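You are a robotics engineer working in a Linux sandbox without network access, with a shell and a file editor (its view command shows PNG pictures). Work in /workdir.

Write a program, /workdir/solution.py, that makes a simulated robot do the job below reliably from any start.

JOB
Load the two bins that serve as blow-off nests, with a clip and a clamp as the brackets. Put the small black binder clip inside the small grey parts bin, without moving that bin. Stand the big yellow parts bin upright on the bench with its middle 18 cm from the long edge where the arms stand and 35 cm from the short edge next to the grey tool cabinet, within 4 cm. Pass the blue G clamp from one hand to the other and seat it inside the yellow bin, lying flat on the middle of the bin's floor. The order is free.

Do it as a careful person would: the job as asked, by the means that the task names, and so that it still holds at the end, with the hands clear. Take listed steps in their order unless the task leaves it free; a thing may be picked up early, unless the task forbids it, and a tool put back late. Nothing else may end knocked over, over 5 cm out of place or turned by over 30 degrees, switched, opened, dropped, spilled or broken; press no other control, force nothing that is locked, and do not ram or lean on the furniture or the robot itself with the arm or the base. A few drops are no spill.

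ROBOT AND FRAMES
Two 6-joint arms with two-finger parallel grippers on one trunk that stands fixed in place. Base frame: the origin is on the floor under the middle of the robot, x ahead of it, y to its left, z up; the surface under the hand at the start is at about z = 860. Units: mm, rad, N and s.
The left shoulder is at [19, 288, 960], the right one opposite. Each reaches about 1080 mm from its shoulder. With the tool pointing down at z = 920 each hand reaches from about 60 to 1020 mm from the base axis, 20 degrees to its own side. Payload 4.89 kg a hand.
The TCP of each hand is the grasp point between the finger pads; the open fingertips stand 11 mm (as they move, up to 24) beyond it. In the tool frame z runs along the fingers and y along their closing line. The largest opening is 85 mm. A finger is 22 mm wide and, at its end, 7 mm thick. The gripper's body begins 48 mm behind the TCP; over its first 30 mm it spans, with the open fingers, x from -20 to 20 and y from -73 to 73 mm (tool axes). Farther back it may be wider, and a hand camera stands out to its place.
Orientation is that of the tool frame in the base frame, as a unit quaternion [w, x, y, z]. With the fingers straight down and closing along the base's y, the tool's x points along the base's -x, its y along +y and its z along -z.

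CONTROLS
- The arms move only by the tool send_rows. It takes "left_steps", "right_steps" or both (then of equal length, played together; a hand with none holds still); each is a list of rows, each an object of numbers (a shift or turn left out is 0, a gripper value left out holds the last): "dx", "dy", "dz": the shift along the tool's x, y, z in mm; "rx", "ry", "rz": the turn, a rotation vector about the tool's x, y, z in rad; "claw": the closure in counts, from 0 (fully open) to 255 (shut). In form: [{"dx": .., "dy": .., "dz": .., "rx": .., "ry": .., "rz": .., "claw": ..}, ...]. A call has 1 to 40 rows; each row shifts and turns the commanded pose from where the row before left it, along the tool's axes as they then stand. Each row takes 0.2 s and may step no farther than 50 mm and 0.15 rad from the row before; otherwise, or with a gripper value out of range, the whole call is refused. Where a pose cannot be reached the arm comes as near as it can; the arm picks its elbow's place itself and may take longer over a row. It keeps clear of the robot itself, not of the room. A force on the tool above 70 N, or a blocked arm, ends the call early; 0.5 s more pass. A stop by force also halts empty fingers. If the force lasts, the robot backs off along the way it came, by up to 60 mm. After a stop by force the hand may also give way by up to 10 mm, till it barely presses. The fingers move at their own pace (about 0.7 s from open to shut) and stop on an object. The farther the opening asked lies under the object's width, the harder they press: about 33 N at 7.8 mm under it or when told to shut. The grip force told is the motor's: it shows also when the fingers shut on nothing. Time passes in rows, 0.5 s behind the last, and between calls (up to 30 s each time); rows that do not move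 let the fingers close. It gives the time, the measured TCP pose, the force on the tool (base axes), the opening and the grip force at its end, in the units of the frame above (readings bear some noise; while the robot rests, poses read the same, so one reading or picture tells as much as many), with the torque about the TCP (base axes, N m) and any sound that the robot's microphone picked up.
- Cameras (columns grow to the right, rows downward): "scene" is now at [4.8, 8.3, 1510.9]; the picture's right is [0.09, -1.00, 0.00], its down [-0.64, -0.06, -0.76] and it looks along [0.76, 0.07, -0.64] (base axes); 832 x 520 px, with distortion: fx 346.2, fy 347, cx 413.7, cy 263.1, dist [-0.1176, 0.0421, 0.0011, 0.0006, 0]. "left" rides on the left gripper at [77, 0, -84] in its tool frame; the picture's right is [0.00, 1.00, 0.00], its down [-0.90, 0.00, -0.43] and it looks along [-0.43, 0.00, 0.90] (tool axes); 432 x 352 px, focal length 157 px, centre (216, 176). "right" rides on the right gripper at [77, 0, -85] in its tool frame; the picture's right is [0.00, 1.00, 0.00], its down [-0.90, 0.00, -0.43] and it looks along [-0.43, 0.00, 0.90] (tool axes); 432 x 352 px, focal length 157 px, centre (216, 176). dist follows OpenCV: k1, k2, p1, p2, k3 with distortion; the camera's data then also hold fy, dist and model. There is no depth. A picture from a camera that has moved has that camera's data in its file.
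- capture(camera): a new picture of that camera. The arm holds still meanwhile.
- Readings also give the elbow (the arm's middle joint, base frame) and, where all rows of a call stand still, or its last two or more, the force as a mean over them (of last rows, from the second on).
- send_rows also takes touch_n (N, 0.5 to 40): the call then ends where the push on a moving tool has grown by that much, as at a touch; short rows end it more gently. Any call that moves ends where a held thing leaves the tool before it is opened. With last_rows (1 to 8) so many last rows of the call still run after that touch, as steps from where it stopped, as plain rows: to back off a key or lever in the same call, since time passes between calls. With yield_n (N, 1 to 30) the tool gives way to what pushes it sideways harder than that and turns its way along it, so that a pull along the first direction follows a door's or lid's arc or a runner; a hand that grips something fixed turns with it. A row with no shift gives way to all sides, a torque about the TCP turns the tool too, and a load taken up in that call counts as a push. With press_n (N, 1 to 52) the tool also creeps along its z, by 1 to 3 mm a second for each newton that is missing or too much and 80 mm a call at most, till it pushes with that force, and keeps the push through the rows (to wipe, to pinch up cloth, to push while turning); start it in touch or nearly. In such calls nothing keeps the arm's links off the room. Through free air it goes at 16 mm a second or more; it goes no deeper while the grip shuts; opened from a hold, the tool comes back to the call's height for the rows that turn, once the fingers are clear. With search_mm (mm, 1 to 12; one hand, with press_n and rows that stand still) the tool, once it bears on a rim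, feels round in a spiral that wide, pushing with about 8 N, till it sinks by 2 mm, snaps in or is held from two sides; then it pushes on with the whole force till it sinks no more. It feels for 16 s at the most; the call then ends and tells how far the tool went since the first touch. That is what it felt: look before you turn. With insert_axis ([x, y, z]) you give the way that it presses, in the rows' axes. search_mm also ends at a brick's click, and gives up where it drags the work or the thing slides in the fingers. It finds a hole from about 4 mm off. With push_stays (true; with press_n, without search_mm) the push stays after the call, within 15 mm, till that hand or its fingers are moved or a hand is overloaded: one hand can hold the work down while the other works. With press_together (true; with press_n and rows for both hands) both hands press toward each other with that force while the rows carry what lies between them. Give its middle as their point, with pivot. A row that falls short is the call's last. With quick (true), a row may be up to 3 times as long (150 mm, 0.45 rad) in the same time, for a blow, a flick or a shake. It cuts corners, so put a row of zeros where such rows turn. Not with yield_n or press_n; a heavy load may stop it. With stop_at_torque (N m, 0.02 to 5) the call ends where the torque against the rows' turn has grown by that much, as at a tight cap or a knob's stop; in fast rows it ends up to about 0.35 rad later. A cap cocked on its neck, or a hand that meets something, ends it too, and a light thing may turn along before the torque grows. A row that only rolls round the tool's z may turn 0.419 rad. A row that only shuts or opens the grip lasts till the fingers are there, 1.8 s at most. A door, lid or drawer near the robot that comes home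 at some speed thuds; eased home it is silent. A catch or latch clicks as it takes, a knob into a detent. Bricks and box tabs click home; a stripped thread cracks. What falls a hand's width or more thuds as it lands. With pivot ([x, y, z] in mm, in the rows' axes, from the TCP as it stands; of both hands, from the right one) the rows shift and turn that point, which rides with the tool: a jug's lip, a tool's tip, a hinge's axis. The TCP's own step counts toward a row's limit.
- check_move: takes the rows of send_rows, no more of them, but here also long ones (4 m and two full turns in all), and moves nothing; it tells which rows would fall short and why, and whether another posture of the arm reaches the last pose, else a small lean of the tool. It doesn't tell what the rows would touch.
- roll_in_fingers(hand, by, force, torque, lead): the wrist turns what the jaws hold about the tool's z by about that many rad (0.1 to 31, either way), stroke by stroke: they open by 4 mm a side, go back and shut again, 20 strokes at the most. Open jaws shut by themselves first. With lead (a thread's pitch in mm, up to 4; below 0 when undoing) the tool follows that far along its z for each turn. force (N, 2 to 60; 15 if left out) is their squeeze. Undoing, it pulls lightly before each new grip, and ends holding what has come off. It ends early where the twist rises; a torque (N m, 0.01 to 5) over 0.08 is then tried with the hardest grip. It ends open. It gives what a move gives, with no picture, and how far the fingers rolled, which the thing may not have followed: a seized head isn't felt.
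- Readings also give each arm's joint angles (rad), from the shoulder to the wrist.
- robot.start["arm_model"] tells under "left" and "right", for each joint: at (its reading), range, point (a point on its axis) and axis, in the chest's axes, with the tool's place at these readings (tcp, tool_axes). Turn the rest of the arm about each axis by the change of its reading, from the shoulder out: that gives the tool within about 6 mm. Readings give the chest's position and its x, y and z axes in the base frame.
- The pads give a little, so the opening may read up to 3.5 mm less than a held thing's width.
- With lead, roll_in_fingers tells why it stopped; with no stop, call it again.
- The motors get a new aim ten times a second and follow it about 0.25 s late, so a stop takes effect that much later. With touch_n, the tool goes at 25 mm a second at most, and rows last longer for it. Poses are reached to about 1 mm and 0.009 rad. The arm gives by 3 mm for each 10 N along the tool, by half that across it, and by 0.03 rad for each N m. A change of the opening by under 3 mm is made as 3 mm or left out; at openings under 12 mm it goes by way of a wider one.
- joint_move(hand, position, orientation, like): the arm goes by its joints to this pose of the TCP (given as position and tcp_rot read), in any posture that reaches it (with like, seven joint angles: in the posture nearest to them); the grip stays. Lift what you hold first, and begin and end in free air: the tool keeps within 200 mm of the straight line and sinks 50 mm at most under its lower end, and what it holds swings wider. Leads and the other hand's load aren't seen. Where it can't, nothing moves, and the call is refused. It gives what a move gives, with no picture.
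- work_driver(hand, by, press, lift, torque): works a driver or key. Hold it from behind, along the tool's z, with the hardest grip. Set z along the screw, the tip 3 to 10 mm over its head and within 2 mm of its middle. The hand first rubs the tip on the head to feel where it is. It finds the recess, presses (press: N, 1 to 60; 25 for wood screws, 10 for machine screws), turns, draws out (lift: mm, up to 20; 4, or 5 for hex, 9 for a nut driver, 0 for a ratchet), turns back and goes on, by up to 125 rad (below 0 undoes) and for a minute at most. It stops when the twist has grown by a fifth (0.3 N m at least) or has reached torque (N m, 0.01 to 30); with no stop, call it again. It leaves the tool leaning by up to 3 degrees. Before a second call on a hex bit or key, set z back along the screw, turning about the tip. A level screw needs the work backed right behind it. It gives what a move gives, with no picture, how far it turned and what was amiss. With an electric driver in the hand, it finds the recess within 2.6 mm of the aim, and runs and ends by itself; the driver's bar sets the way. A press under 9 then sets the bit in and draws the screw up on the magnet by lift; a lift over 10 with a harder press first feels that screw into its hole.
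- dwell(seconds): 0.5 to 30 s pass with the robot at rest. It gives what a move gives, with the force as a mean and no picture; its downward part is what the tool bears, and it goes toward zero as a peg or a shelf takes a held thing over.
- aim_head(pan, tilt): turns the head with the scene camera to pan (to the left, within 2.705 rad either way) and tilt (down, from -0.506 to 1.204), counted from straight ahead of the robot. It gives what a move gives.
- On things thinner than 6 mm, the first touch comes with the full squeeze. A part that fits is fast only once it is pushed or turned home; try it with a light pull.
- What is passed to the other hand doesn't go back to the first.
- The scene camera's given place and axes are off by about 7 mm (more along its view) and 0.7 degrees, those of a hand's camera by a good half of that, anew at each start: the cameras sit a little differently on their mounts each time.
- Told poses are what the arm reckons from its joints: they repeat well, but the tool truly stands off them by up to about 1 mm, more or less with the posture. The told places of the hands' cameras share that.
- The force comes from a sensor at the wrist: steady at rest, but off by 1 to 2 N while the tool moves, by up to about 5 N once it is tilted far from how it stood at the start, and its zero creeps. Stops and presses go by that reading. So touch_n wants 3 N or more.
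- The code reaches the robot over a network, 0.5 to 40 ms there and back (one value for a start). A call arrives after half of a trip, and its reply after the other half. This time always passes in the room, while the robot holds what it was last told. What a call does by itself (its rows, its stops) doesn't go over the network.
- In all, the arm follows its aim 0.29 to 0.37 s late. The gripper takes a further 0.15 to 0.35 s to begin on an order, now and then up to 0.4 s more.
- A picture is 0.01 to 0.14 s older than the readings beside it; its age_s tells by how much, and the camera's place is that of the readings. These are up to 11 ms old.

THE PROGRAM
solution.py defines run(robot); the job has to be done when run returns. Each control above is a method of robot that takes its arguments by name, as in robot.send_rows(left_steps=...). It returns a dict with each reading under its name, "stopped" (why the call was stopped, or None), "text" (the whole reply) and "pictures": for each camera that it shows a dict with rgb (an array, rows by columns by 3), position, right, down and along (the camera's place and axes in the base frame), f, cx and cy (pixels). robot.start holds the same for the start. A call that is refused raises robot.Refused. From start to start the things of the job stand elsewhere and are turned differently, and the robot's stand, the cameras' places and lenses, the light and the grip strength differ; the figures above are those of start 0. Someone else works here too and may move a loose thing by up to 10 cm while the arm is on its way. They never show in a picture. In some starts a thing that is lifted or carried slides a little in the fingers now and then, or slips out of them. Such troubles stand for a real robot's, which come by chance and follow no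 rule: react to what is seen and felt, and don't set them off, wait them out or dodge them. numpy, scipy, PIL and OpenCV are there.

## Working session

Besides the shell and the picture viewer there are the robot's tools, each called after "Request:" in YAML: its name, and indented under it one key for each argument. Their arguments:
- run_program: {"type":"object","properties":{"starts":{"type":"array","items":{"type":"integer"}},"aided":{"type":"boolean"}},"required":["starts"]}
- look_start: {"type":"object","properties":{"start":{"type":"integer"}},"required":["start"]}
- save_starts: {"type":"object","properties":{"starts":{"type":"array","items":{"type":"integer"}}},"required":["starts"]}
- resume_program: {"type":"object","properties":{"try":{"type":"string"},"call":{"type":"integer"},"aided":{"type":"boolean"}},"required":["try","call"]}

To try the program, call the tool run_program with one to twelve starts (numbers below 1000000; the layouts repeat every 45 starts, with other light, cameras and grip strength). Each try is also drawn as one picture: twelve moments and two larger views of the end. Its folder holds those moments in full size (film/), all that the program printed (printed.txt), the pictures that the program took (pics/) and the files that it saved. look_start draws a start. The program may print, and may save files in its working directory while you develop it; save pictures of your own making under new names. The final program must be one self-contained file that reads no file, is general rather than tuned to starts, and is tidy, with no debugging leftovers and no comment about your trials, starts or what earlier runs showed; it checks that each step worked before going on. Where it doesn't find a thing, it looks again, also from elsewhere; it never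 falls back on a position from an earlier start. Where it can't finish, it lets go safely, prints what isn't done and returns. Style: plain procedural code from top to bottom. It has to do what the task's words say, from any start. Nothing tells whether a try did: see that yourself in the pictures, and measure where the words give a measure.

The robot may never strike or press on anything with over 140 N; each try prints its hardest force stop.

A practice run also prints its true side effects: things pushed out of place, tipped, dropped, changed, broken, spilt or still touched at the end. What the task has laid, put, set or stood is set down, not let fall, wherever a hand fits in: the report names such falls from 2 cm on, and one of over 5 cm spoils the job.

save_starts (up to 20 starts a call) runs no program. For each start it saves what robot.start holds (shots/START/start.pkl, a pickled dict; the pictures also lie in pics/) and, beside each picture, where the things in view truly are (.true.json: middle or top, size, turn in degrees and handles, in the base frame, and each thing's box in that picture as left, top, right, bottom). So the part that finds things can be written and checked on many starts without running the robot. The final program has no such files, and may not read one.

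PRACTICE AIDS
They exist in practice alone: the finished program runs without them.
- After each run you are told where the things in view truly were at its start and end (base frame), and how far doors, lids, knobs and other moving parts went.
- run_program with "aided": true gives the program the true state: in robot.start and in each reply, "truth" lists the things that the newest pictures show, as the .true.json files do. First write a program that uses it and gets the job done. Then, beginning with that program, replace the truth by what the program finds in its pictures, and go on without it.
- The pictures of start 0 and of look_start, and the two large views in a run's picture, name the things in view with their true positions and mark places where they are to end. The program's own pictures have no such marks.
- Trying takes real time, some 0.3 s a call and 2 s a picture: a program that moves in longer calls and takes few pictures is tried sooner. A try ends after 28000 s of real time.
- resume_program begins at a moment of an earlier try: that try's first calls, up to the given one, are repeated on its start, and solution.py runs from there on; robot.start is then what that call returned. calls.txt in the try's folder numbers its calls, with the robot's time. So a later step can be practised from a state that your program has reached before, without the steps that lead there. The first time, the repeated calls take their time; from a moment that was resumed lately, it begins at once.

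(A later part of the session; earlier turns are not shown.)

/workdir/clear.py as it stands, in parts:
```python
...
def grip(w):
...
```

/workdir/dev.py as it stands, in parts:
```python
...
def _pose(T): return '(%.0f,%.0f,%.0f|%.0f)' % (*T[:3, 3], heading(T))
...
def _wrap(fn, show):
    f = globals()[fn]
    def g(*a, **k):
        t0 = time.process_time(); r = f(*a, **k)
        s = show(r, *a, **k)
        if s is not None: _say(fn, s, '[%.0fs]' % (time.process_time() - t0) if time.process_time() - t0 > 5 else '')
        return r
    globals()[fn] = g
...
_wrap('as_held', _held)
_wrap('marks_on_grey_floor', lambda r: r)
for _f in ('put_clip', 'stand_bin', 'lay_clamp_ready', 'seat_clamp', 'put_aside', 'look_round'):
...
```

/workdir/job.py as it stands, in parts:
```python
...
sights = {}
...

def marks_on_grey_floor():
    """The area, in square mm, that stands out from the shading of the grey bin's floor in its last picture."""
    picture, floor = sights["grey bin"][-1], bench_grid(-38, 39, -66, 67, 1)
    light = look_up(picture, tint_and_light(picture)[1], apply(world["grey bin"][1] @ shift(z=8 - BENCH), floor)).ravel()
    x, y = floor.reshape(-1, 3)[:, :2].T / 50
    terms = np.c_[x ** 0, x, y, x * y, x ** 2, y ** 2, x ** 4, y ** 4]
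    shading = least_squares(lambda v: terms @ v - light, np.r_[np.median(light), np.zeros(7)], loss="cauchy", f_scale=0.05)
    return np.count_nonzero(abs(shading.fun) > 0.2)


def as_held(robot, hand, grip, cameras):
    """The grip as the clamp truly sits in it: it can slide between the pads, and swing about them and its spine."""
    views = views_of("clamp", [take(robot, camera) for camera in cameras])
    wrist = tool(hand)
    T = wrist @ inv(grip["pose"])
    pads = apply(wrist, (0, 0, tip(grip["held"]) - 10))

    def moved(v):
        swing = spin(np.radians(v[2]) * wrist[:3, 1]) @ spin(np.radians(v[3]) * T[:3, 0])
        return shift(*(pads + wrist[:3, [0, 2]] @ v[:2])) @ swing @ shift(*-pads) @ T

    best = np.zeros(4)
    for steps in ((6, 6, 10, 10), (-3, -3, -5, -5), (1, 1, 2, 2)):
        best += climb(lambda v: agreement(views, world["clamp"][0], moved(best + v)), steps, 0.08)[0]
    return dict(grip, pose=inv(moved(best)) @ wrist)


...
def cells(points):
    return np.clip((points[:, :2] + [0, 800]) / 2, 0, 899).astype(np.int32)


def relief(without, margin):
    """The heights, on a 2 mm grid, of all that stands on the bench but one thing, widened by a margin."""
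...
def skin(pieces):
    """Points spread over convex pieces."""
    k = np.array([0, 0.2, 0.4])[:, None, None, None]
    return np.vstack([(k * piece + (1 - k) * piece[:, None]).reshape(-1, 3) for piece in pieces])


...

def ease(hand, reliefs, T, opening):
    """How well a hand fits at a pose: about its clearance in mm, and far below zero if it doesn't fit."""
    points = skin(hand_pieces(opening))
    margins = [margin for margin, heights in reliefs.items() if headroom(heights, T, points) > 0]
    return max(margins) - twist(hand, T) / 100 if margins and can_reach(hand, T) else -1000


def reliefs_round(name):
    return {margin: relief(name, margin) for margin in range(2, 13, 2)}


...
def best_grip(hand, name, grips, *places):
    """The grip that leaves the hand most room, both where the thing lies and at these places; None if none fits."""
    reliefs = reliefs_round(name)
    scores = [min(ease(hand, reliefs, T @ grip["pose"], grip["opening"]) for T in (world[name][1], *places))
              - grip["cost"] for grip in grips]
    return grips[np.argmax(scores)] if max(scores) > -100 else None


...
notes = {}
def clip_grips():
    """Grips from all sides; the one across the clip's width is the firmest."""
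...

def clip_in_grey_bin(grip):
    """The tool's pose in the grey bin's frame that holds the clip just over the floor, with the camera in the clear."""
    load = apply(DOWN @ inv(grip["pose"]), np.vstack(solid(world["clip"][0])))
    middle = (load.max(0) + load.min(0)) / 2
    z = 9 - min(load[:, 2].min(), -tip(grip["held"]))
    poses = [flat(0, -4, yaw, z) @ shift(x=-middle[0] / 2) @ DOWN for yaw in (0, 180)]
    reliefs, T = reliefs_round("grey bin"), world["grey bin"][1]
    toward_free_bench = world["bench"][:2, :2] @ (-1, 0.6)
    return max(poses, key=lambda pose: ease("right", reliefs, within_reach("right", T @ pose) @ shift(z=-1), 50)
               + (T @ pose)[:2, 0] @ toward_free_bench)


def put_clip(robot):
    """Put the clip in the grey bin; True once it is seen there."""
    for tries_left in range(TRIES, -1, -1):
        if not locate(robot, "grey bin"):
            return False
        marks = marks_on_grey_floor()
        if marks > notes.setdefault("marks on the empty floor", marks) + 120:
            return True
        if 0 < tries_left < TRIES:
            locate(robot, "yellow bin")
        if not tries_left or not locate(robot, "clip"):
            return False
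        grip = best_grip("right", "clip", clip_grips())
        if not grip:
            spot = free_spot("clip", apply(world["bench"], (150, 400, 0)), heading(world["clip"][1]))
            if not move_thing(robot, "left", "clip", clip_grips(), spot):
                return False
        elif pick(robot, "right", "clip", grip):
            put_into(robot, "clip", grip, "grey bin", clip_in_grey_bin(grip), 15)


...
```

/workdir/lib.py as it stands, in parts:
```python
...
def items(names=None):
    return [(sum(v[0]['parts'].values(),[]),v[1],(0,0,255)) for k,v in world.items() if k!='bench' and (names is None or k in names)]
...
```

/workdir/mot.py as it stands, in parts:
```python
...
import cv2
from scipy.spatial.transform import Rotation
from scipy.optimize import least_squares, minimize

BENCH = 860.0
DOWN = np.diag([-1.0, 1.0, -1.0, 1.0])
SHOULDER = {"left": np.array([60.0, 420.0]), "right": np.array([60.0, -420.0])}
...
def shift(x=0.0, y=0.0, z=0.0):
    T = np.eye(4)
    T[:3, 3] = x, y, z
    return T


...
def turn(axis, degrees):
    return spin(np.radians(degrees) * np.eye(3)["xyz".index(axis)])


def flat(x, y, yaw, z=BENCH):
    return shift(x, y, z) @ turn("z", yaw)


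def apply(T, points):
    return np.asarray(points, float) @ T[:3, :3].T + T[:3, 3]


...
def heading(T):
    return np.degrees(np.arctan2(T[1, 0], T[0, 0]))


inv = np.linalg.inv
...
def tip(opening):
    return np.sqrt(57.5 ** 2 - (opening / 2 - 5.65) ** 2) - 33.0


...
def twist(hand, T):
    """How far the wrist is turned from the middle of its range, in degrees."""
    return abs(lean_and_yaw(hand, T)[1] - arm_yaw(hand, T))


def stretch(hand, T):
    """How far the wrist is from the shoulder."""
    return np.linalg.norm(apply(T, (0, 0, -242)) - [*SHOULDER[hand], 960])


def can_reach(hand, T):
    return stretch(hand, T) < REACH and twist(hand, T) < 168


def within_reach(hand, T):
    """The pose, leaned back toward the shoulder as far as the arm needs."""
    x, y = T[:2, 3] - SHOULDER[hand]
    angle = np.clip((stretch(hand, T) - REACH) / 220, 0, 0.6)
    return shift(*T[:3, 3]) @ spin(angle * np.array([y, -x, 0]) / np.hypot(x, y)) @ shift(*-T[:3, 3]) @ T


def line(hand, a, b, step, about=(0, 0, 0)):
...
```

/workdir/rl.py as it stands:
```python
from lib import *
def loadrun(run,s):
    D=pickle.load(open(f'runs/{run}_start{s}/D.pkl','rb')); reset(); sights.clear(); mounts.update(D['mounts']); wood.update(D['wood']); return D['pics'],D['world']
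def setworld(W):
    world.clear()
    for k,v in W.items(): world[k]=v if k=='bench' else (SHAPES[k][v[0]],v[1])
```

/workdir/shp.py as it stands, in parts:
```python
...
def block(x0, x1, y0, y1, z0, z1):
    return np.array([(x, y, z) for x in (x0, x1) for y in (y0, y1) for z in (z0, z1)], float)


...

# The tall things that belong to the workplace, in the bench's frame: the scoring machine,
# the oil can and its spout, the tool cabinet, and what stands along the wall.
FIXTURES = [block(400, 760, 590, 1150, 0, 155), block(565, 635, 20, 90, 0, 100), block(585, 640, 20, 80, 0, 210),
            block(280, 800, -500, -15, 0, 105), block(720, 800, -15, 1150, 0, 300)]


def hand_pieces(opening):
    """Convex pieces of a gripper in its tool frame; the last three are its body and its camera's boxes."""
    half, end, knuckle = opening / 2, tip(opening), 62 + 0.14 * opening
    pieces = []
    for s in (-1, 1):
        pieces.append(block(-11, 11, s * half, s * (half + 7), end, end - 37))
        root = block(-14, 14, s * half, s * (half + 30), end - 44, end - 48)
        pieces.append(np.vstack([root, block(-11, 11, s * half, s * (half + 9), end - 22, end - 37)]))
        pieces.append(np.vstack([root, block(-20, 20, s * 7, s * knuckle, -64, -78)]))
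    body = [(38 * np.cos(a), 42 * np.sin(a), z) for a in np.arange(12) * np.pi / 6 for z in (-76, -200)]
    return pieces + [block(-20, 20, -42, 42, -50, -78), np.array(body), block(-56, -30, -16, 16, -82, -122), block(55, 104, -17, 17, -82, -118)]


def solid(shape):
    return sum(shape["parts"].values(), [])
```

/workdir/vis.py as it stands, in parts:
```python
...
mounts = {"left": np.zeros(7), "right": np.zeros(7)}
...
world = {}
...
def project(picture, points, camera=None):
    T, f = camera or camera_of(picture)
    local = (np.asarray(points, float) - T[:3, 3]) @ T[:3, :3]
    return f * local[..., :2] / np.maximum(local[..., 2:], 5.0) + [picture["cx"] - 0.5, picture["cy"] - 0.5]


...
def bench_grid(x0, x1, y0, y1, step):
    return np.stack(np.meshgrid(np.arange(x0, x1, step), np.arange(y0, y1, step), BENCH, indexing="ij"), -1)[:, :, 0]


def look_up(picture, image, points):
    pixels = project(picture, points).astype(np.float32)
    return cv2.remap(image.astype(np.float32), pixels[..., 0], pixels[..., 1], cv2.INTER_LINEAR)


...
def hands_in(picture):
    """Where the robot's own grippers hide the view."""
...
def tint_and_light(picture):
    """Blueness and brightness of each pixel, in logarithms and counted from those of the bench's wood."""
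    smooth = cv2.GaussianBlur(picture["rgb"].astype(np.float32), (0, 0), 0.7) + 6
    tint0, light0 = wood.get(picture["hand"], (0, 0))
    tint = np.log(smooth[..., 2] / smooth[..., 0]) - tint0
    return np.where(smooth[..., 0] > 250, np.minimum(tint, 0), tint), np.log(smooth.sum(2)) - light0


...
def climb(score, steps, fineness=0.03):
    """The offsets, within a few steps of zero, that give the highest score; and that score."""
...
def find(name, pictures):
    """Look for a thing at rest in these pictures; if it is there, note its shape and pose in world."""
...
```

View /workdir/o.png

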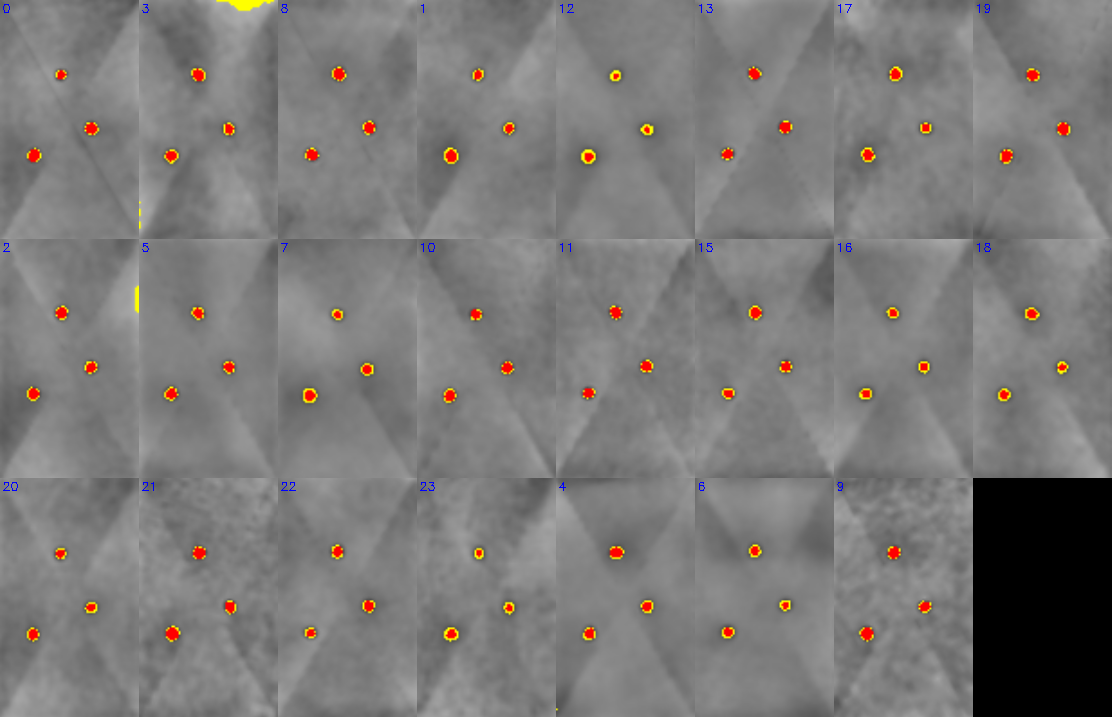

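```bash
cd /workdir && python3 - <<'E'
s=open('mot.py').read()
s=s.replace('''from scipy.spatial.transform import Rotation
from scipy.optimize import least_squares, minimize
''','''from scipy.optimize import least_squares, minimize
from scipy.spatial.distance import cdist
from scipy.spatial.transform import Rotation
''')
open('mot.py','w').write(s)
s=open('job.py').read()
old=s[s.index('def marks_on_grey_floor'):s.index('def as_held')]
new='''def marks_on_grey_floor():
    """The points, one to a square mm, that stand out from the shading of the grey bin's floor in its last picture."""
    picture, floor = sights["grey bin"][-1], bench_grid(-38, 39, -66, 67, 1)
    light = look_up(picture, tint_and_light(picture)[1], apply(world["grey bin"][1] @ shift(z=8 - BENCH), floor))
    points = floor.reshape(-1, 3)[:, :2]
    x, y = points.T / 50
    terms = np.c_[x ** 0, x, y, x * y, x ** 2, y ** 2, x ** 4, y ** 4]
    shading = least_squares(lambda v: terms @ v - light.ravel(), np.r_[np.median(light), np.zeros(7)],
                            loss="cauchy", f_scale=0.05)
    return points[abs(shading.fun) > 0.18]


'''
s=s.replace(old,new)
old=s[s.index('def clip_in_grey_bin'):s.index('def put_clip')]
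new='''def clip_in_grey_bin(grip, screws):
    """The tool's pose in the grey bin's frame that holds the clip just over the floor, clear of walls and screws."""
    shape, T = world["grey bin"]
    load = apply(inv(grip["pose"]), skin(solid(world["clip"][0])))
    hand = skin(hand_pieces(grip["held"] + 9))
    z = 12 + max(load[:, 2].max(), tip(grip["held"]))

    def room(pose):
        from_walls = gap(apply(pose, np.vstack([load, hand])), solid(shape)[:-1])
        return min(from_walls, cdist(apply(pose, load)[:, :2], screws).min(initial=99) + 1) + from_walls / 20

    poses = [max((inv(T) @ within_reach("right", T @ flat(x, y, yaw, z) @ DOWN)
                  for x in range(-12, 13, 3) for y in range(-40, 41, 2)), key=room) for yaw in (0, 180)]
    reliefs = reliefs_round("grey bin")
    toward_free_bench = world["bench"][:2, :2] @ (-1, 0.6)
    DBG.append([(p[:2,3].round(0),round(room(p),1),round(ease("right", reliefs, T @ p @ shift(z=-1), 50)), round(gap(apply(p, np.vstack([load, hand])), solid(shape)[:-1]),1), round(cdist(apply(p, load)[:, :2], screws).min(),1)) for p in poses])
    return max(poses, key=lambda pose: ease("right", reliefs, T @ pose @ shift(z=-1), 50) + room(pose)
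               + (T @ pose)[:2, 0] @ toward_free_bench)


DBG = []


'''
s=s.replace(old,new)
s=s.replace('''        if marks > notes.setdefault("marks on the empty floor", marks) + 120:''','''        screws = notes.setdefault("marks on the empty floor", marks)
        if len(marks) > len(screws) + 120:''').replace('clip_in_grey_bin(grip), 15)','clip_in_grey_bin(grip, screws), 15)')
s=s.replace('''def ease(hand''','''def gap(points, pieces):
    """The least distance from some points to the boxes round some pieces."""
    return min(np.linalg.norm(points - np.clip(points, piece.min(0), piece.max(0)), axis=1).min() for piece in pieces)


def ease(hand''')
open('job.py','w').write(s)
s=open('dev.py').read()
s=s.replace("_wrap('marks_on_grey_floor', lambda r: r)","_wrap('marks_on_grey_floor', lambda r: len(r))\n_wrap('clip_in_grey_bin', lambda r, *a: _pose(r))")
open('dev.py','w').write(s)
E
cat > q8.py <<'E'
from rl import *
import glob,re
for d in sorted(glob.glob('runs/01[1-3]_start*')):
    run,s=re.search(r'(\d+)_start(\d+)',d).groups()
    P,W=loadrun(run,s); setworld(P[9]['world']); sights['grey bin']=[P[8]]
    m=marks_on_grey_floor(); find('clip',[P[9]])
    g=best_grip('right','clip',clip_grips()); t0=time.time()
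    p=clip_in_grey_bin(g,m)
    print(s,len(m),'held',round(g['held']),'lean',round(np.degrees(np.arccos(-p[2,2]))),p[:2,3].round(),[tuple(map(str,x)) for x in DBG[-1]],round(time.time()-t0,1))
E
python3 q8.py | sed "s/'//g"
```

```text
0 90 held 32 lean 0 [  0. -32.] [([  0. -32.], 6.9, 2, 9.4, 5.4), ([  9. -36.], 7.9, -1000, 8.1, 6.5)] 1.2
3 89 held 32 lean 0 [  9. -34.] [([  0. -30.], 7.5, 10, 7.9, 6.1), ([  9. -34.], 4.8, 12, 4.6, 4.8)] 1.2
8 95 held 32 lean 2 [  0. -32.] [([ 12. -34.], 6.9, -1000, 6.6, 6.6), ([  0. -32.], 7.6, 11, 7.3, 6.3)] 1.2
1 77 held 32 lean 0 [  0. -30.] [([  0. -30.], 7.4, 12, 7.9, 6.0), ([ -3. -34.], 4.8, 11, 4.6, 4.0)] 1.2
12 55 held 32 lean 0 [  0. -30.] [([  0. -30.], 8.3, 11, 7.9, 7.0), ([ -3. -34.], 4.8, 11, 4.6, 4.5)] 1.3
13 86 held 32 lean 0 [  9. -34.] [([  3. -34.], 7.8, 11, 7.5, 8.1), ([  9. -34.], 7.9, 12, 8.6, 6.5)] 1.2
17 79 held 32 lean 0 [ -0. -36.] [([ -0. -36.], 7.3, 11, 6.9, 6.7), ([  3. -32.], 7.8, 11, 7.5, 7.2)] 1.2
19 105 held 32 lean 0 [  0. -30.] [([  6. -34.], 4.8, 11, 4.6, 4.5), ([  0. -30.], 7.4, 11, 7.9, 6.0)] 1.2
2 91 held 32 lean 0 [ -0. -30.] [([ -0. -30.], 7.4, 12, 7.9, 6.0), ([ 12. -32.], 4.8, 9, 6.1, 3.5)] 1.2
5 88 held 32 lean 0 [  0. -30.] [([  0. -32.], 4.9, 10, 6.1, 3.6), ([  0. -30.], 8.3, 12, 7.9, 7.0)] 1.3
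7 74 held 32 lean 0 [ -0. -30.] [([ -3. -34.], 4.8, -1000, 4.6, 4.5), ([ -0. -30.], 7.4, -1000, 7.9, 6.0)] 1.2
10 89 held 32 lean 0 [  0. -30.] [([  0. -30.], 7.5, 11, 7.9, 6.1), ([  0. -34.], 4.8, 11, 4.6, 4.5)] 1.2
11 86 held 32 lean 0 [  0. -30.] [([ 12. -32.], 5.8, 10, 6.1, 4.5), ([  0. -30.], 8.3, 12, 7.9, 7.0)] 1.2
15 75 held 32 lean 0 [ -0. -30.] [([ -0. -32.], 5.8, 11, 6.1, 4.5), ([ -0. -30.], 8.3, 11, 7.9, 7.0)] 1.2
16 58 held 32 lean 0 [  0. -30.] [([ -0. -32.], 5.2, 10, 6.1, 3.9), ([  0. -30.], 8.3, 12, 7.9, 7.0)] 1.2
18 65 held 32 lean 0 [ -0. -30.] [([ -0. -30.], 8.3, 11, 7.9, 7.0), ([ -0. -32.], 4.9, 11, 6.1, 3.6)] 1.3
20 66 held 32 lean 0 [ -0. -30.] [([ -3. -34.], 4.8, -1000, 4.6, 4.5), ([ -0. -30.], 8.3, -1000, 7.9, 7.0)] 1.2
21 105 held 32 lean 0 [  0. -30.] [([  0. -34.], 4.8, 11, 4.6, 4.5), ([  0. -30.], 7.4, 11, 7.9, 6.0)] 1.2
22 78 held 32 lean 0 [ -0. -30.] [([ -0. -30.], 8.3, 11, 7.9, 7.0), ([ -0. -32.], 5.8, 12, 6.1, 4.5)] 1.3
23 55 held 32 lean 0 [-3. -6.] [([-3. -6.], 5.0, 12, 6.1, 3.7), ([ -0. -30.], 7.4, -1000, 7.9, 6.0)] 1.2
4 85 held 32 lean 0 [  3. -34.] [([  3. -34.], 7.8, 11, 7.5, 8.1), ([ 12. -36.], 7.3, 11, 6.9, 6.7)] 1.3
6 58 held 32 lean 0 [  0. -30.] [([  0. -30.], 8.3, 3, 7.9, 7.0), ([  9. -32.], 5.9, 1, 6.1, 4.6)] 1.3
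9 103 held 32 lean 0 [ -0. -30.] [([ -0. -34.], 4.8, 11, 4.6, 4.5), ([ -0. -30.], 7.4, 11, 7.9, 6.0)] 1.3
```

```bash
cd /workdir && cat > q9.py <<'E'
from rl import *
for run,s in (('012',7),('013',20),('013',6),('011',0)):
    P,W=loadrun(run,s); setworld(P[9]['world']); T=world['grey bin'][1]
    print(s,'bin in bench',(inv(world['bench'])@T)[:2,3].round(),heading(T))
    H=relief('grey bin',2)
    for yaw in (0,180):
        p=T@flat(0,-30,yaw,35)@DOWN
        pts=apply(p,skin(hand_pieces(50))); c,r=cells(pts).T; d=pts[:,2]-H[r,c]; i=d.argmin()
        print('  ',yaw,round(stretch('right',p)),round(twist('right',p)),d[i].round(1),apply(inv(world['bench']),pts[i]).round(),apply(inv(p),pts[i]).round())
# cabinet edge
tiles=[]
for run,s in (('012',7),('013',20)):
    P,W=loadrun(run,s); setworld(P[9]['world'])
    for n in (8,6):
        g=bench_grid(200,800,-200,300,1.5); p=P[n]
        im=np.ascontiguousarray(np.dstack([look_up(p,p['rgb'][...,c],apply(world['bench']@shift(z=100),g)) for c in (2,1,0)]).astype('uint8')[::-1,::-1])
        for y in (0,-50): cv2.line(im,(int((300-y)/1.5),0),(int((300-y)/1.5),400),(0,0,255))
        tiles.append(im)
cv2.imwrite('o.png',np.hstack(tiles))
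E
python3 q9.py
```

```text
7 bin in bench [498.  87.] 0.36753748228299676
   0 854 3 13.9 [509.  32.  14.] [-11. -25.  21.]
   180 854 177 -93.7 [602.  75. 117.] [104. -17. -82.]
20 bin in bench [467.  70.] 1.0485615131753547
   0 763 3 -52.2 [456. -11.  53.] [ 13. -51. -18.]
   180 763 177 -52.2 [456. -11.  53.] [-13.  51. -18.]
6 bin in bench [370.  94.] -86.94505247309912
   0 652 90 13.9 [315.  80.  14.] [-11. -25.  21.]
   180 652 90 13.9 [364. 104.  14.] [-11. -25.  21.]
0 bin in bench [496.  88.] -0.14881651492785372
   0 795 0 -6.7 [516. -11.  99.] [-20. -69. -64.]
   180 795 180 -93.7 [600.  75. 117.] [104. -17. -82.]
```

View /workdir/o.png

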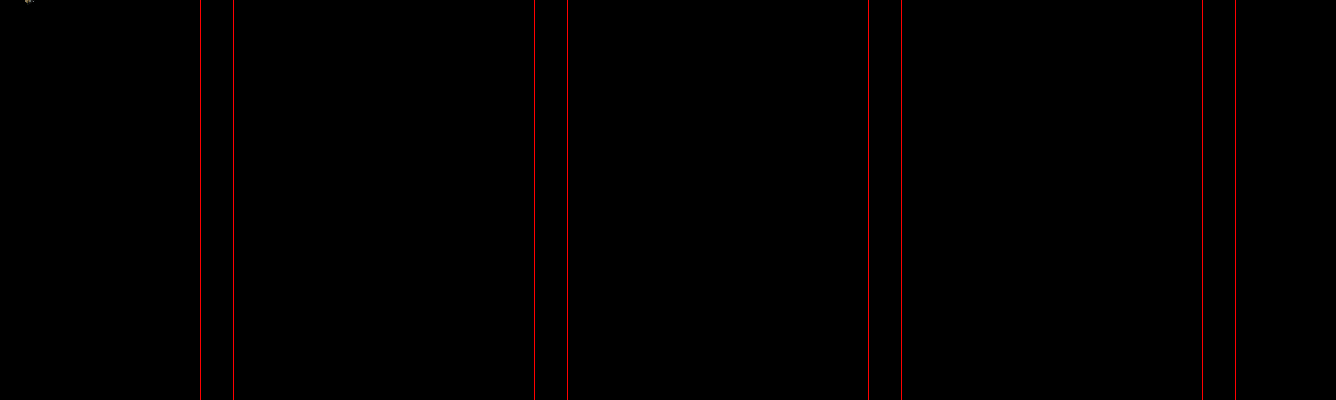

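```bash
cd /workdir && sed -i 's/shift(z=100),g/shift(z=100-BENCH),g/' q9.py && python3 q9.py >/dev/null
```

```text
(no output)
```

View /workdir/o.png

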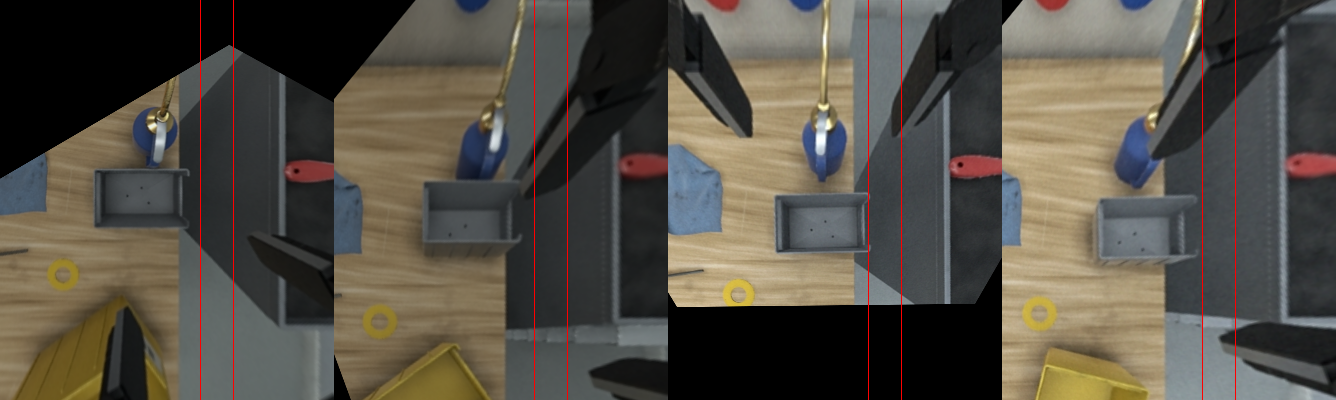

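```bash
cd /workdir && cat > q10.py <<'E'
from rl import *
import re
tiles=[]
for run,s in (('013',15),('013',21),('012',13),('013',9)):
    P,W=loadrun(run,s); setworld(W)
    # vertical plane y=55 in bench frame, seen from the side
    best=[]
    for p in P:
        c=apply(inv(world['bench']),p['position']); px=project(p,apply(world['bench'],(580,55,100)))
        if 30<px[0]<400 and 30<px[1]<320 and not hands_in(p)[int(px[1]),int(px[0])]:
            d=c-[580,55,100]; best.append((abs(d[1])/np.linalg.norm(d)**2,p['n'],c.round()))
    best.sort(key=lambda b:-b[0]); print(s,best[:2])
    for _,n,_ in best[:2]:
        p=P[n]; X,Z=np.meshgrid(np.arange(480,700,0.75),np.arange(260,-20,-0.75)); g=np.dstack([X,0*X+55,Z])
        im=np.ascontiguousarray(np.dstack([look_up(p,p['rgb'][...,c],apply(world['bench'],g)) for c in (2,1,0)]).astype('uint8'))
        for x in (550,600): cv2.line(im,(int((x-480)/.75),0),(int((x-480)/.75),400),(0,0,255))
        for z in (0,100,200): cv2.line(im,(0,int((260-z)/.75)),(400,int((260-z)/.75)),(0,0,255))
        tiles.append(im)
cv2.imwrite('o.png',np.vstack([np.hstack(tiles[:4]),np.hstack(tiles[4:])]))
E
python3 q10.py
```

```text
15 [(np.float64(0.0010856791440138935), 6, array([395., 223., 404.])), (np.float64(0.0006287686637442069), 18, array([135., 232., 329.]))]
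21 [(np.float64(0.0010745217103574076), 6, array([394., 221., 404.])), (np.float64(0.0004612487376498899), 8, array([360., 102., 328.]))]
13 [(np.float64(0.0004279956899055069), 23, array([376.,  96., 329.])), (np.float64(0.0004261797062647998), 45, array([376.,  96., 329.]))]
9 [(np.float64(0.00047170069842862854), 13, array([377., 100., 328.])), (np.float64(0.00046567119215461884), 8, array([383.,  98., 328.]))]
```

View /workdir/o.png

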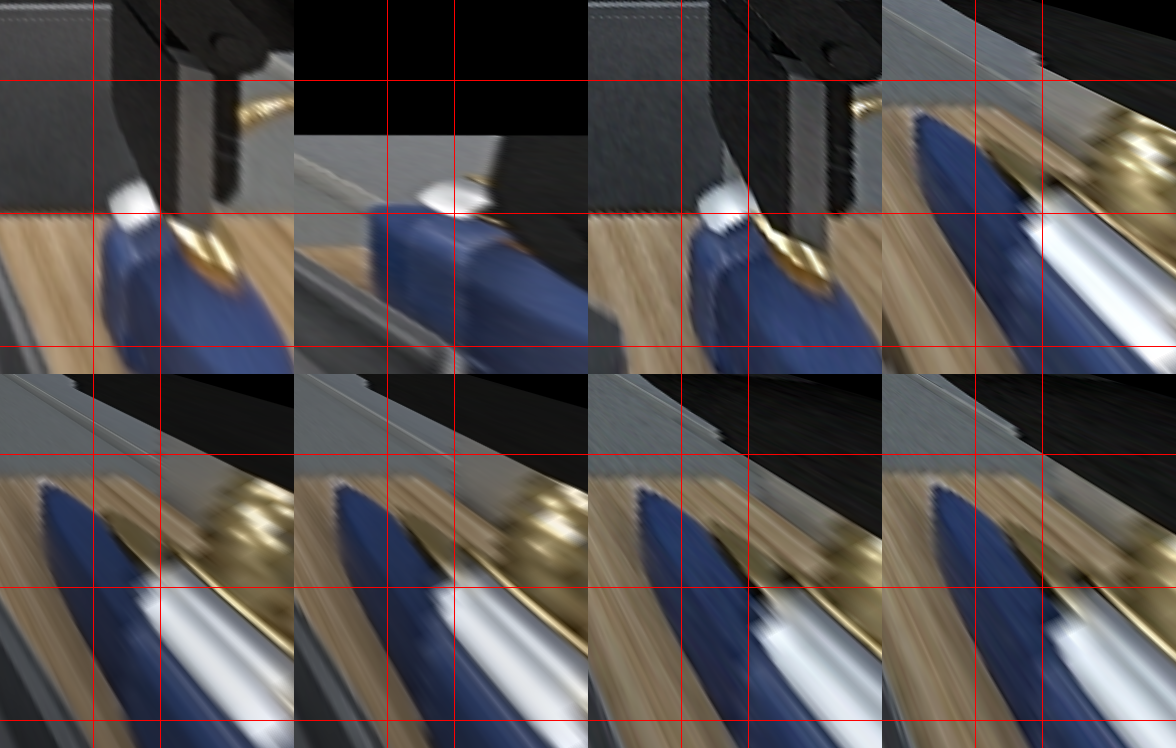

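```bash
cd /workdir && cat > q11.py <<'E'
from rl import *
rows=[]
sel=[('012',7,8),('012',7,6),('013',20,8),('013',20,6),('011',0,8),('013',9,8)]
L=[]
for run,s,n in sel:
    P,W=loadrun(run,s); setworld(W); L.append((P[n],world['bench'],{k:v.copy() for k,v in mounts.items()})); print(s,n,apply(inv(world['bench']),P[n]['position']).round())
for z in (20,60,100,140):
    row=[]
    for p,B,m in L:
        mounts.update(m); g=bench_grid(500,680,-20,140,0.8)
        im=np.ascontiguousarray(np.dstack([look_up(p,p['rgb'][...,c],apply(B@shift(z=z-BENCH),g)) for c in (2,1,0)]).astype('uint8')[::-1,::-1])
        for x in (550,600): cv2.line(im,(0,int((680-x)/.8)),(400,int((680-x)/.8)),(0,0,255))
        cv2.line(im,(100,0),(100,400),(0,0,255)); cv2.putText(im,str(z),(2,12),0,0.5,(0,255,0)); row.append(im)
    rows.append(np.hstack(row))
cv2.imwrite('o.png',np.vstack(rows))
E
python3 q11.py
```

```text
7 8 [536. 103. 327.]
7 6 [297. 172. 404.]
20 8 [432.  63. 327.]
20 6 [347. 223. 404.]
0 8 [480. 117. 329.]
9 8 [383.  98. 328.]
```

View /workdir/o.png

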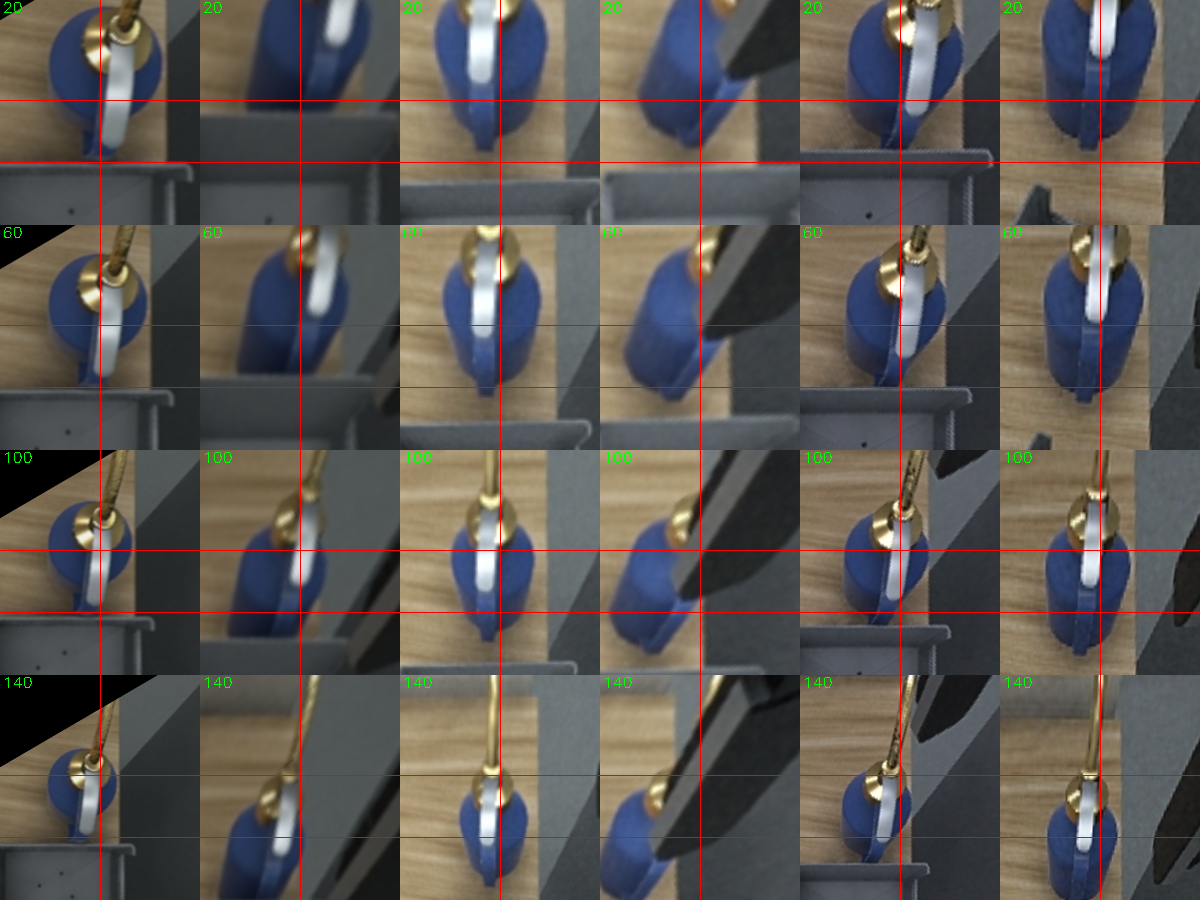

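```bash
cd /workdir && python3 - <<'E'
s=open('shp.py').read()
old=s[s.index('# The tall things that belong'):s.index('def hand_pieces')]
new='''# The tall things that belong to the workplace, in the bench's frame: the scoring machine,
# the oil can with its lever and its spout, the tool cabinet, and what stands along the wall.
FIXTURES = [block(400, 760, 590, 1150, 0, 155),
            block(570, 640, 35, 105, 0, 90), block(550, 610, 60, 80, 0, 135), block(590, 700, 55, 85, 0, 215),
            block(280, 800, -500, -100, 0, 105), block(720, 800, -15, 1150, 0, 300)]


'''
s=s.replace(old,new); open('shp.py','w').write(s)
s=open('job.py').read()
old=s[s.index('def clip_in_grey_bin'):s.index('def put_clip')]
new='''def clip_in_grey_bin(grip, screws):
    """The tool's pose in the grey bin's frame that holds the clip just over the floor, clear of the screws there."""
    shape, T = world["grey bin"]
    load = apply(inv(grip["pose"]), skin(solid(world["clip"][0])))
    points = np.vstack([load, skin(hand_pieces(grip["held"] + 9))])
    around = [(world["bench"], FIXTURES)] + [(world[n][1], solid(world[n][0])) for n in {"yellow bin"} & set(world)]

    def pose(v):
        P = flat(*v[:3]) @ turn("y", v[3]) @ DOWN
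        return shift(z=12 - apply(P, points)[:, 2].min()) @ P

    def room(v):
        P = pose(v)
        gaps = [gap(apply(inv(frame) @ T @ P, points), pieces) / 2 for frame, pieces in around]
        gaps += [gap(apply(P, points), solid(shape)[:-1]), cdist(apply(P, load)[:, :2], screws).min(initial=99)]
        return -np.sum((10 / (np.array(gaps) + 1)) ** 2) - (v[3] / 20) ** 2 - 1000 * (not can_reach("right", T @ P))

    fits = []
    for yaw in (0, 180):
        start = max(map(np.array, itertools.product((-6, 0, 6), range(-32, 33, 8), (yaw - 15, yaw, yaw + 15),
                                                    (-15, 0, 15))), key=room)
        offsets, score = climb(lambda v: room(start + v), (3, 3, 6, 6), 0.1)
        fits.append((score, start + offsets))
    v = max(fits, key=lambda fit: fit[0])[1]; P = pose(v)
    DBG.append((v.round(), [round(f[0], 1) for f in fits], [round(gap(apply(inv(frame) @ T @ P, points), pieces)) for frame, pieces in around], round(gap(apply(P, points), solid(shape)[:-1]), 1), round(cdist(apply(P, load)[:, :2], screws).min(), 1)))
    return pose(max(fits, key=lambda fit: fit[0])[1])


DBG = []


'''
s=s.replace(old,new); open('job.py','w').write(s)
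E
sed -i "s/print(s,len(m).*/print(s,'held',round(g['held']),*[str(x).replace('np.float64','') for x in DBG[-1]],round(time.time()-t0,1))/" q8.py; python3 q8.py
```

```text
0 held 32 [  3. -36. 190.  21.] [(-4.2), (-3.4)] [22, 174] 10.5 10.1 3.1
3 held 32 [ 22. -32. 177.  10.] [(-3.7), (-3.3)] [52, 180] 6.7 8.2 3.3
8 held 32 [ -2. -29. 180.   8.] [(-11.1), (-5.3)] [13, 265] 8.1 5.7 3.0
1 held 32 [  1. -30.  -1.  -1.] [(-2.9), (-3.8)] [62, 68] 7.6 7.5 3.2
12 held 32 [ -1. -30. -11.  -5.] [(-2.5), (-3.4)] [114, 85] 7.5 9.1 3.3
13 held 32 [  1. -32. -17.  -1.] [(-2.1), (-2.5)] [84, 60] 8.6 9.8 3.0
17 held 32 [  7. -35.   9.   4.] [(-2.2), (-2.3)] [71, 201] 8.0 9.9 2.9
19 held 32 [  6. -33.  10.   6.] [(-3.6), (-3.8)] [40, 136] 6.0 8.1 3.0
2 held 32 [  1. -31.  -1.  -1.] [(-2.8), (-3.7)] [106, 69] 7.3 7.8 3.0
5 held 32 [ -2. -30. 173.   8.] [(-3.2), (-2.8)] [150, 34] 8.5 8.2 3.1
7 held 32 [ 10. -34.  10. -23.] [(-5.4), (-13.1)] [22, 110] 5.6 9.0 2.9
10 held 32 [  7. -34. 190.  -8.] [(-4.2), (-4.0)] [23, 214] 5.7 9.1 3.2
11 held 32 [ -2. -30. 172.   7.] [(-3.0), (-2.5)] [47, 136] 8.3 8.6 3.3
15 held 32 [ -2. -30. 171.   7.] [(-3.5), (-2.5)] [100, 53] 8.1 8.9 3.3
16 held 32 [ -2. -30. 172.   7.] [(-4.2), (-2.5)] [74, 80] 8.4 8.4 3.3
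18 held 32 [ -3. -30.  -8.  -7.] [(-2.6), (-3.8)] [42, 123] 8.3 8.9 3.3
20 held 32 [  2. -31. 162.   2.] [(-3.8), (-3.4)] [25, 190] 6.3 9.1 3.3
21 held 32 [ -1. -30. 170.   6.] [(-3.7), (-2.7)] [53, 157] 7.7 8.4 3.2
22 held 32 [ -2. -30.  -9.  -6.] [(-2.5), (-3.5)] [81, 65] 8.3 8.6 3.2
23 held 32 [ 12. -32.   9. -23.] [(-5.0), (-12.6)] [24, 132] 6.3 8.1 3.0
4 held 32 [  2. -32. -21.   1.] [(-2.4), (-2.8)] [32, 98] 8.2 9.6 2.9
6 held 32 [ -1. -21.  13.   1.] [(-5.0), (-5.8)] [131, 15] 9.8 5.1 3.1
9 held 32 [ -2. -29. 172.   6.] [(-3.7), (-2.7)] [46, 117] 8.2 7.8 3.2
```

```bash
cd /workdir && grep -n -B8 -A4 "left 15.6" runs/013_start21/log.txt | cut -c1-220; grep -h "lower" runs/01[23]_*/log.txt | awk '{print $3,$5,$6,$7,$8,$9}' | sort -k3,3 -k2,2n | awk '{printf "%s | ", $0} NR%3==0{print ""}' | cut -c1-150
```

```text
39-  183 find yellow bin True pics[21] v0 (420,-66,860|-17) q0.97 err(0.1,-1.6,0.1) tilt0 
40-  183 best_grip right yellow bin (-74,0,123|-90) lean[-0. -0.] held3 open40 
41-  185 still_there yellow bin True pics[21, 22] v0 (420,-65,860|-17) q0.94 err(0.1,-1.2,0.1) tilt0 
42-  190 still_there yellow bin True pics[21, 22, 23] v0 (420,-65,860|-17) q0.98 err(0.0,-0.8,0.3) tilt0 
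43-  196 pick right yellow bin True w2.8 
44-  196 route (349,-44,1015|-107) (385,-1,1015|-90) (385,-1,1015|-90) (385,-1,1015|-90) 
45-  202 carry yellow bin True w2.8 
46-  204 move right to (385,-1,998|-90) off [0.1 0.4 0.6] 0deg w3.1 F[0.2, 0.1, 0.5] stopped in row 6 (right hand): the force on the tool changed by as much as was asked; the  
47:  204 lower right left 15.6 w3.1 F[0.2, 0.1, 0.5] 
48-  214 find yellow bin True pics[24] v0 (459,-2,860|1) q0.95 err(0.3,-0.7,-0.3) tilt0 
49-  214 stand_bin == True 
50-  220 find clamp True pics[17, 25] v0 (439,328,860|-90) q0.94 err(-0.7,-0.7,0.1) tilt0 
51-  228 still_there clamp True pics[17, 25, 26] v0 (439,328,860|-90) q0.95 err(-0.9,-0.7,0.0) tilt0 
right 0.6 w2.7 F[-0.5, 0.3, -1.4] | right 1.1 w2.7 F[-1.1, 0.1, -0.1] | right 1.1 w2.7 F[0.4, -0.3, 0.4] | 
right 1.2 w2.7 F[-1.9, -2.5, -0.1] | right 1.4 w2.7 F[-0.7, -0.8, -0.8] | right 0.7 w2.8 F[0.7, -0.8, 0.8] | 
right 0.8 w2.8 F[0.2, 0.2, -1.3] | right 1.0 w2.8 F[1.0, -0.6, 0.4] | right 1.2 w2.8 F[0.0, 0.3, -1.5] | 
right 1.6 w2.8 F[-0.1, -0.5, -1.2] | right 2.8 w2.8 F[-0.3, -1.1, 4.6] | right 4.5 w2.8 F[0.0, 0.2, -0.3] | 
right 0.8 w2.9 F[0.4, 0.1, -0.1] | right 1.0 w2.9 F[0.8, -0.4, 0.4] | right 1.1 w2.9 F[-0.9, 1.1, 0.9] | 
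right 1.5 w2.9 F[0.4, 0.4, 1.2] | right 1.7 w2.9 F[-0.4, 0.0, -0.1] | right 7.5 w20.6 F[-0.8, 0.4, -1.5] | 
right 7.8 w20.6 F[0.5, 0.0, -2.5] | right 7.9 w20.6 F[0.2, 0.2, -3.7] | right 7.3 w20.7 F[-0.7, -0.1, 0.0] | 
right 7.6 w20.7 F[-0.5, -1.5, -0.2] | right 8.0 w20.7 F[0.4, 0.6, -0.5] | right 8.7 w20.7 F[-1.1, -0.2, -2.2] | 
right 7.5 w20.8 F[0.8, 2.4, -2.6] | right 7.8 w20.8 F[-1.4, -2.1, -2.7] | right 7.8 w20.8 F[-1.5, 1.7, -2.4] | 
right 8.0 w20.8 F[0.0, 0.9, -4.0] | right 8.1 w20.8 F[-1.0, 0.7, -1.4] | right 8.1 w20.8 F[0.1, 0.3, -4.0] | 
right 8.3 w20.8 F[0.6, 0.6, -1.2] | right 9.8 w20.8 F[0.4, -0.6, -4.8] | right 7.3 w20.9 F[-0.3, 1.1, -1.6] | 
right 7.7 w20.9 F[0.0, 1.5, 0.1] | right 7.8 w20.9 F[-2.1, 0.0, -0.7] | right 8.2 w20.9 F[0.4, -0.6, -1.9] | 
right 8.5 w20.9 F[-0.6, -0.3, -2.1] | right 1.5 w3.0 F[-1.1, -0.1, -0.1] | right 9.0 w3.0 F[0.1, 0.2, -0.3] | 
right 15.6 w3.1 F[0.2, 0.1, 0.5] | right -0.4 w31.8 F[-0.9, 0.2, 0.8] | right -0.2 w31.8 F[0.1, -0.5, 0.4] | 
right 1.2 w31.8 F[-0.4, -0.3, 4.5] | right 1.5 w31.8 F[0.2, -0.1, 0.6] | right 2.9 w31.8 F[0.8, -0.5, -0.1] | 
right 7.7 w31.8 F[0.4, 0.0, 0.1] | right -0.5 w31.9 F[0.1, 0.0, 0.7] | right 1.5 w31.9 F[-0.7, -0.7, 3.6] | 
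right 0.0 w32.0 F[-0.1, -0.2, 0.2] | right 0.1 w32.0 F[-0.3, 0.1, 0.8] | right 0.1 w32.0 F[-0.8, 0.0, 1.0] | 
right 0.6 w32.0 F[0.4, 0.0, -0.3] | right 0.6 w32.0 F[0.9, -0.1, 1.7] | right 1.1 w32.0 F[0.3, -0.6, 1.0] | 
right 2.0 w32.0 F[0.0, 0.2, 2.9] | right 2.3 w32.0 F[-0.5, 0.2, 3.8] | right 2.8 w32.0 F[-0.2, 0.5, 5.0] | 
right -0.5 w32.1 F[0.8, -0.2, 1.0] | right 0.0 w32.1 F[-1.4, -1.3, 0.7] | right 0.4 w32.1 F[-0.8, 0.7, 0.2] | 
right 0.5 w32.1 F[0.8, 0.2, 2.3] | left 0.7 w75.9 F[0.2, 0.1, -4.3] | left 0.5 w76.0 F[-0.1, 0.0, -1.2] | 
left 2.1 w76.0 F[-0.6, 0.6, 2.0] | left 0.7 w76.2 F[-0.7, 0.1, -1.4] | left 0.8 w76.2 F[-0.4, -0.2, -1.9] | 
left -0.3 w76.3 F[-0.4, -0.7, -4.8] | left 0.1 w76.3 F[0.0, -0.2, -3.5] | left 0.4 w76.3 F[-1.0, 0.1, -4.2] | 
left 0.8 w76.3 F[-0.7, 0.0, -5.0] | left 1.2 w76.3 F[-0.4, -0.1, -3.2] | left -0.1 w76.4 F[-0.5, -0.5, -2.8] | 
left 0.2 w76.4 F[-0.4, 0.3, -3.1] | left 0.5 w76.4 F[0.1, 0.1, -4.4] | left 0.5 w76.4 F[0.4, -0.5, -4.7] | 
left 0.7 w76.4 F[-0.2, -0.1, -3.3] | left 0.8 w76.4 F[-0.6, -0.2, -2.3] | left 1.1 w76.4 F[0.2, 0.2, -4.4] | 
left 0.1 w76.5 F[-0.4, 0.1, -4.5] | left 0.4 w76.5 F[-0.4, 0.1, -4.1] | left 0.5 w76.6 F[0.4, -0.2, -2.7] | 
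left 0.7 w76.9 F[-0.5, -0.3, -2.4] | 
```

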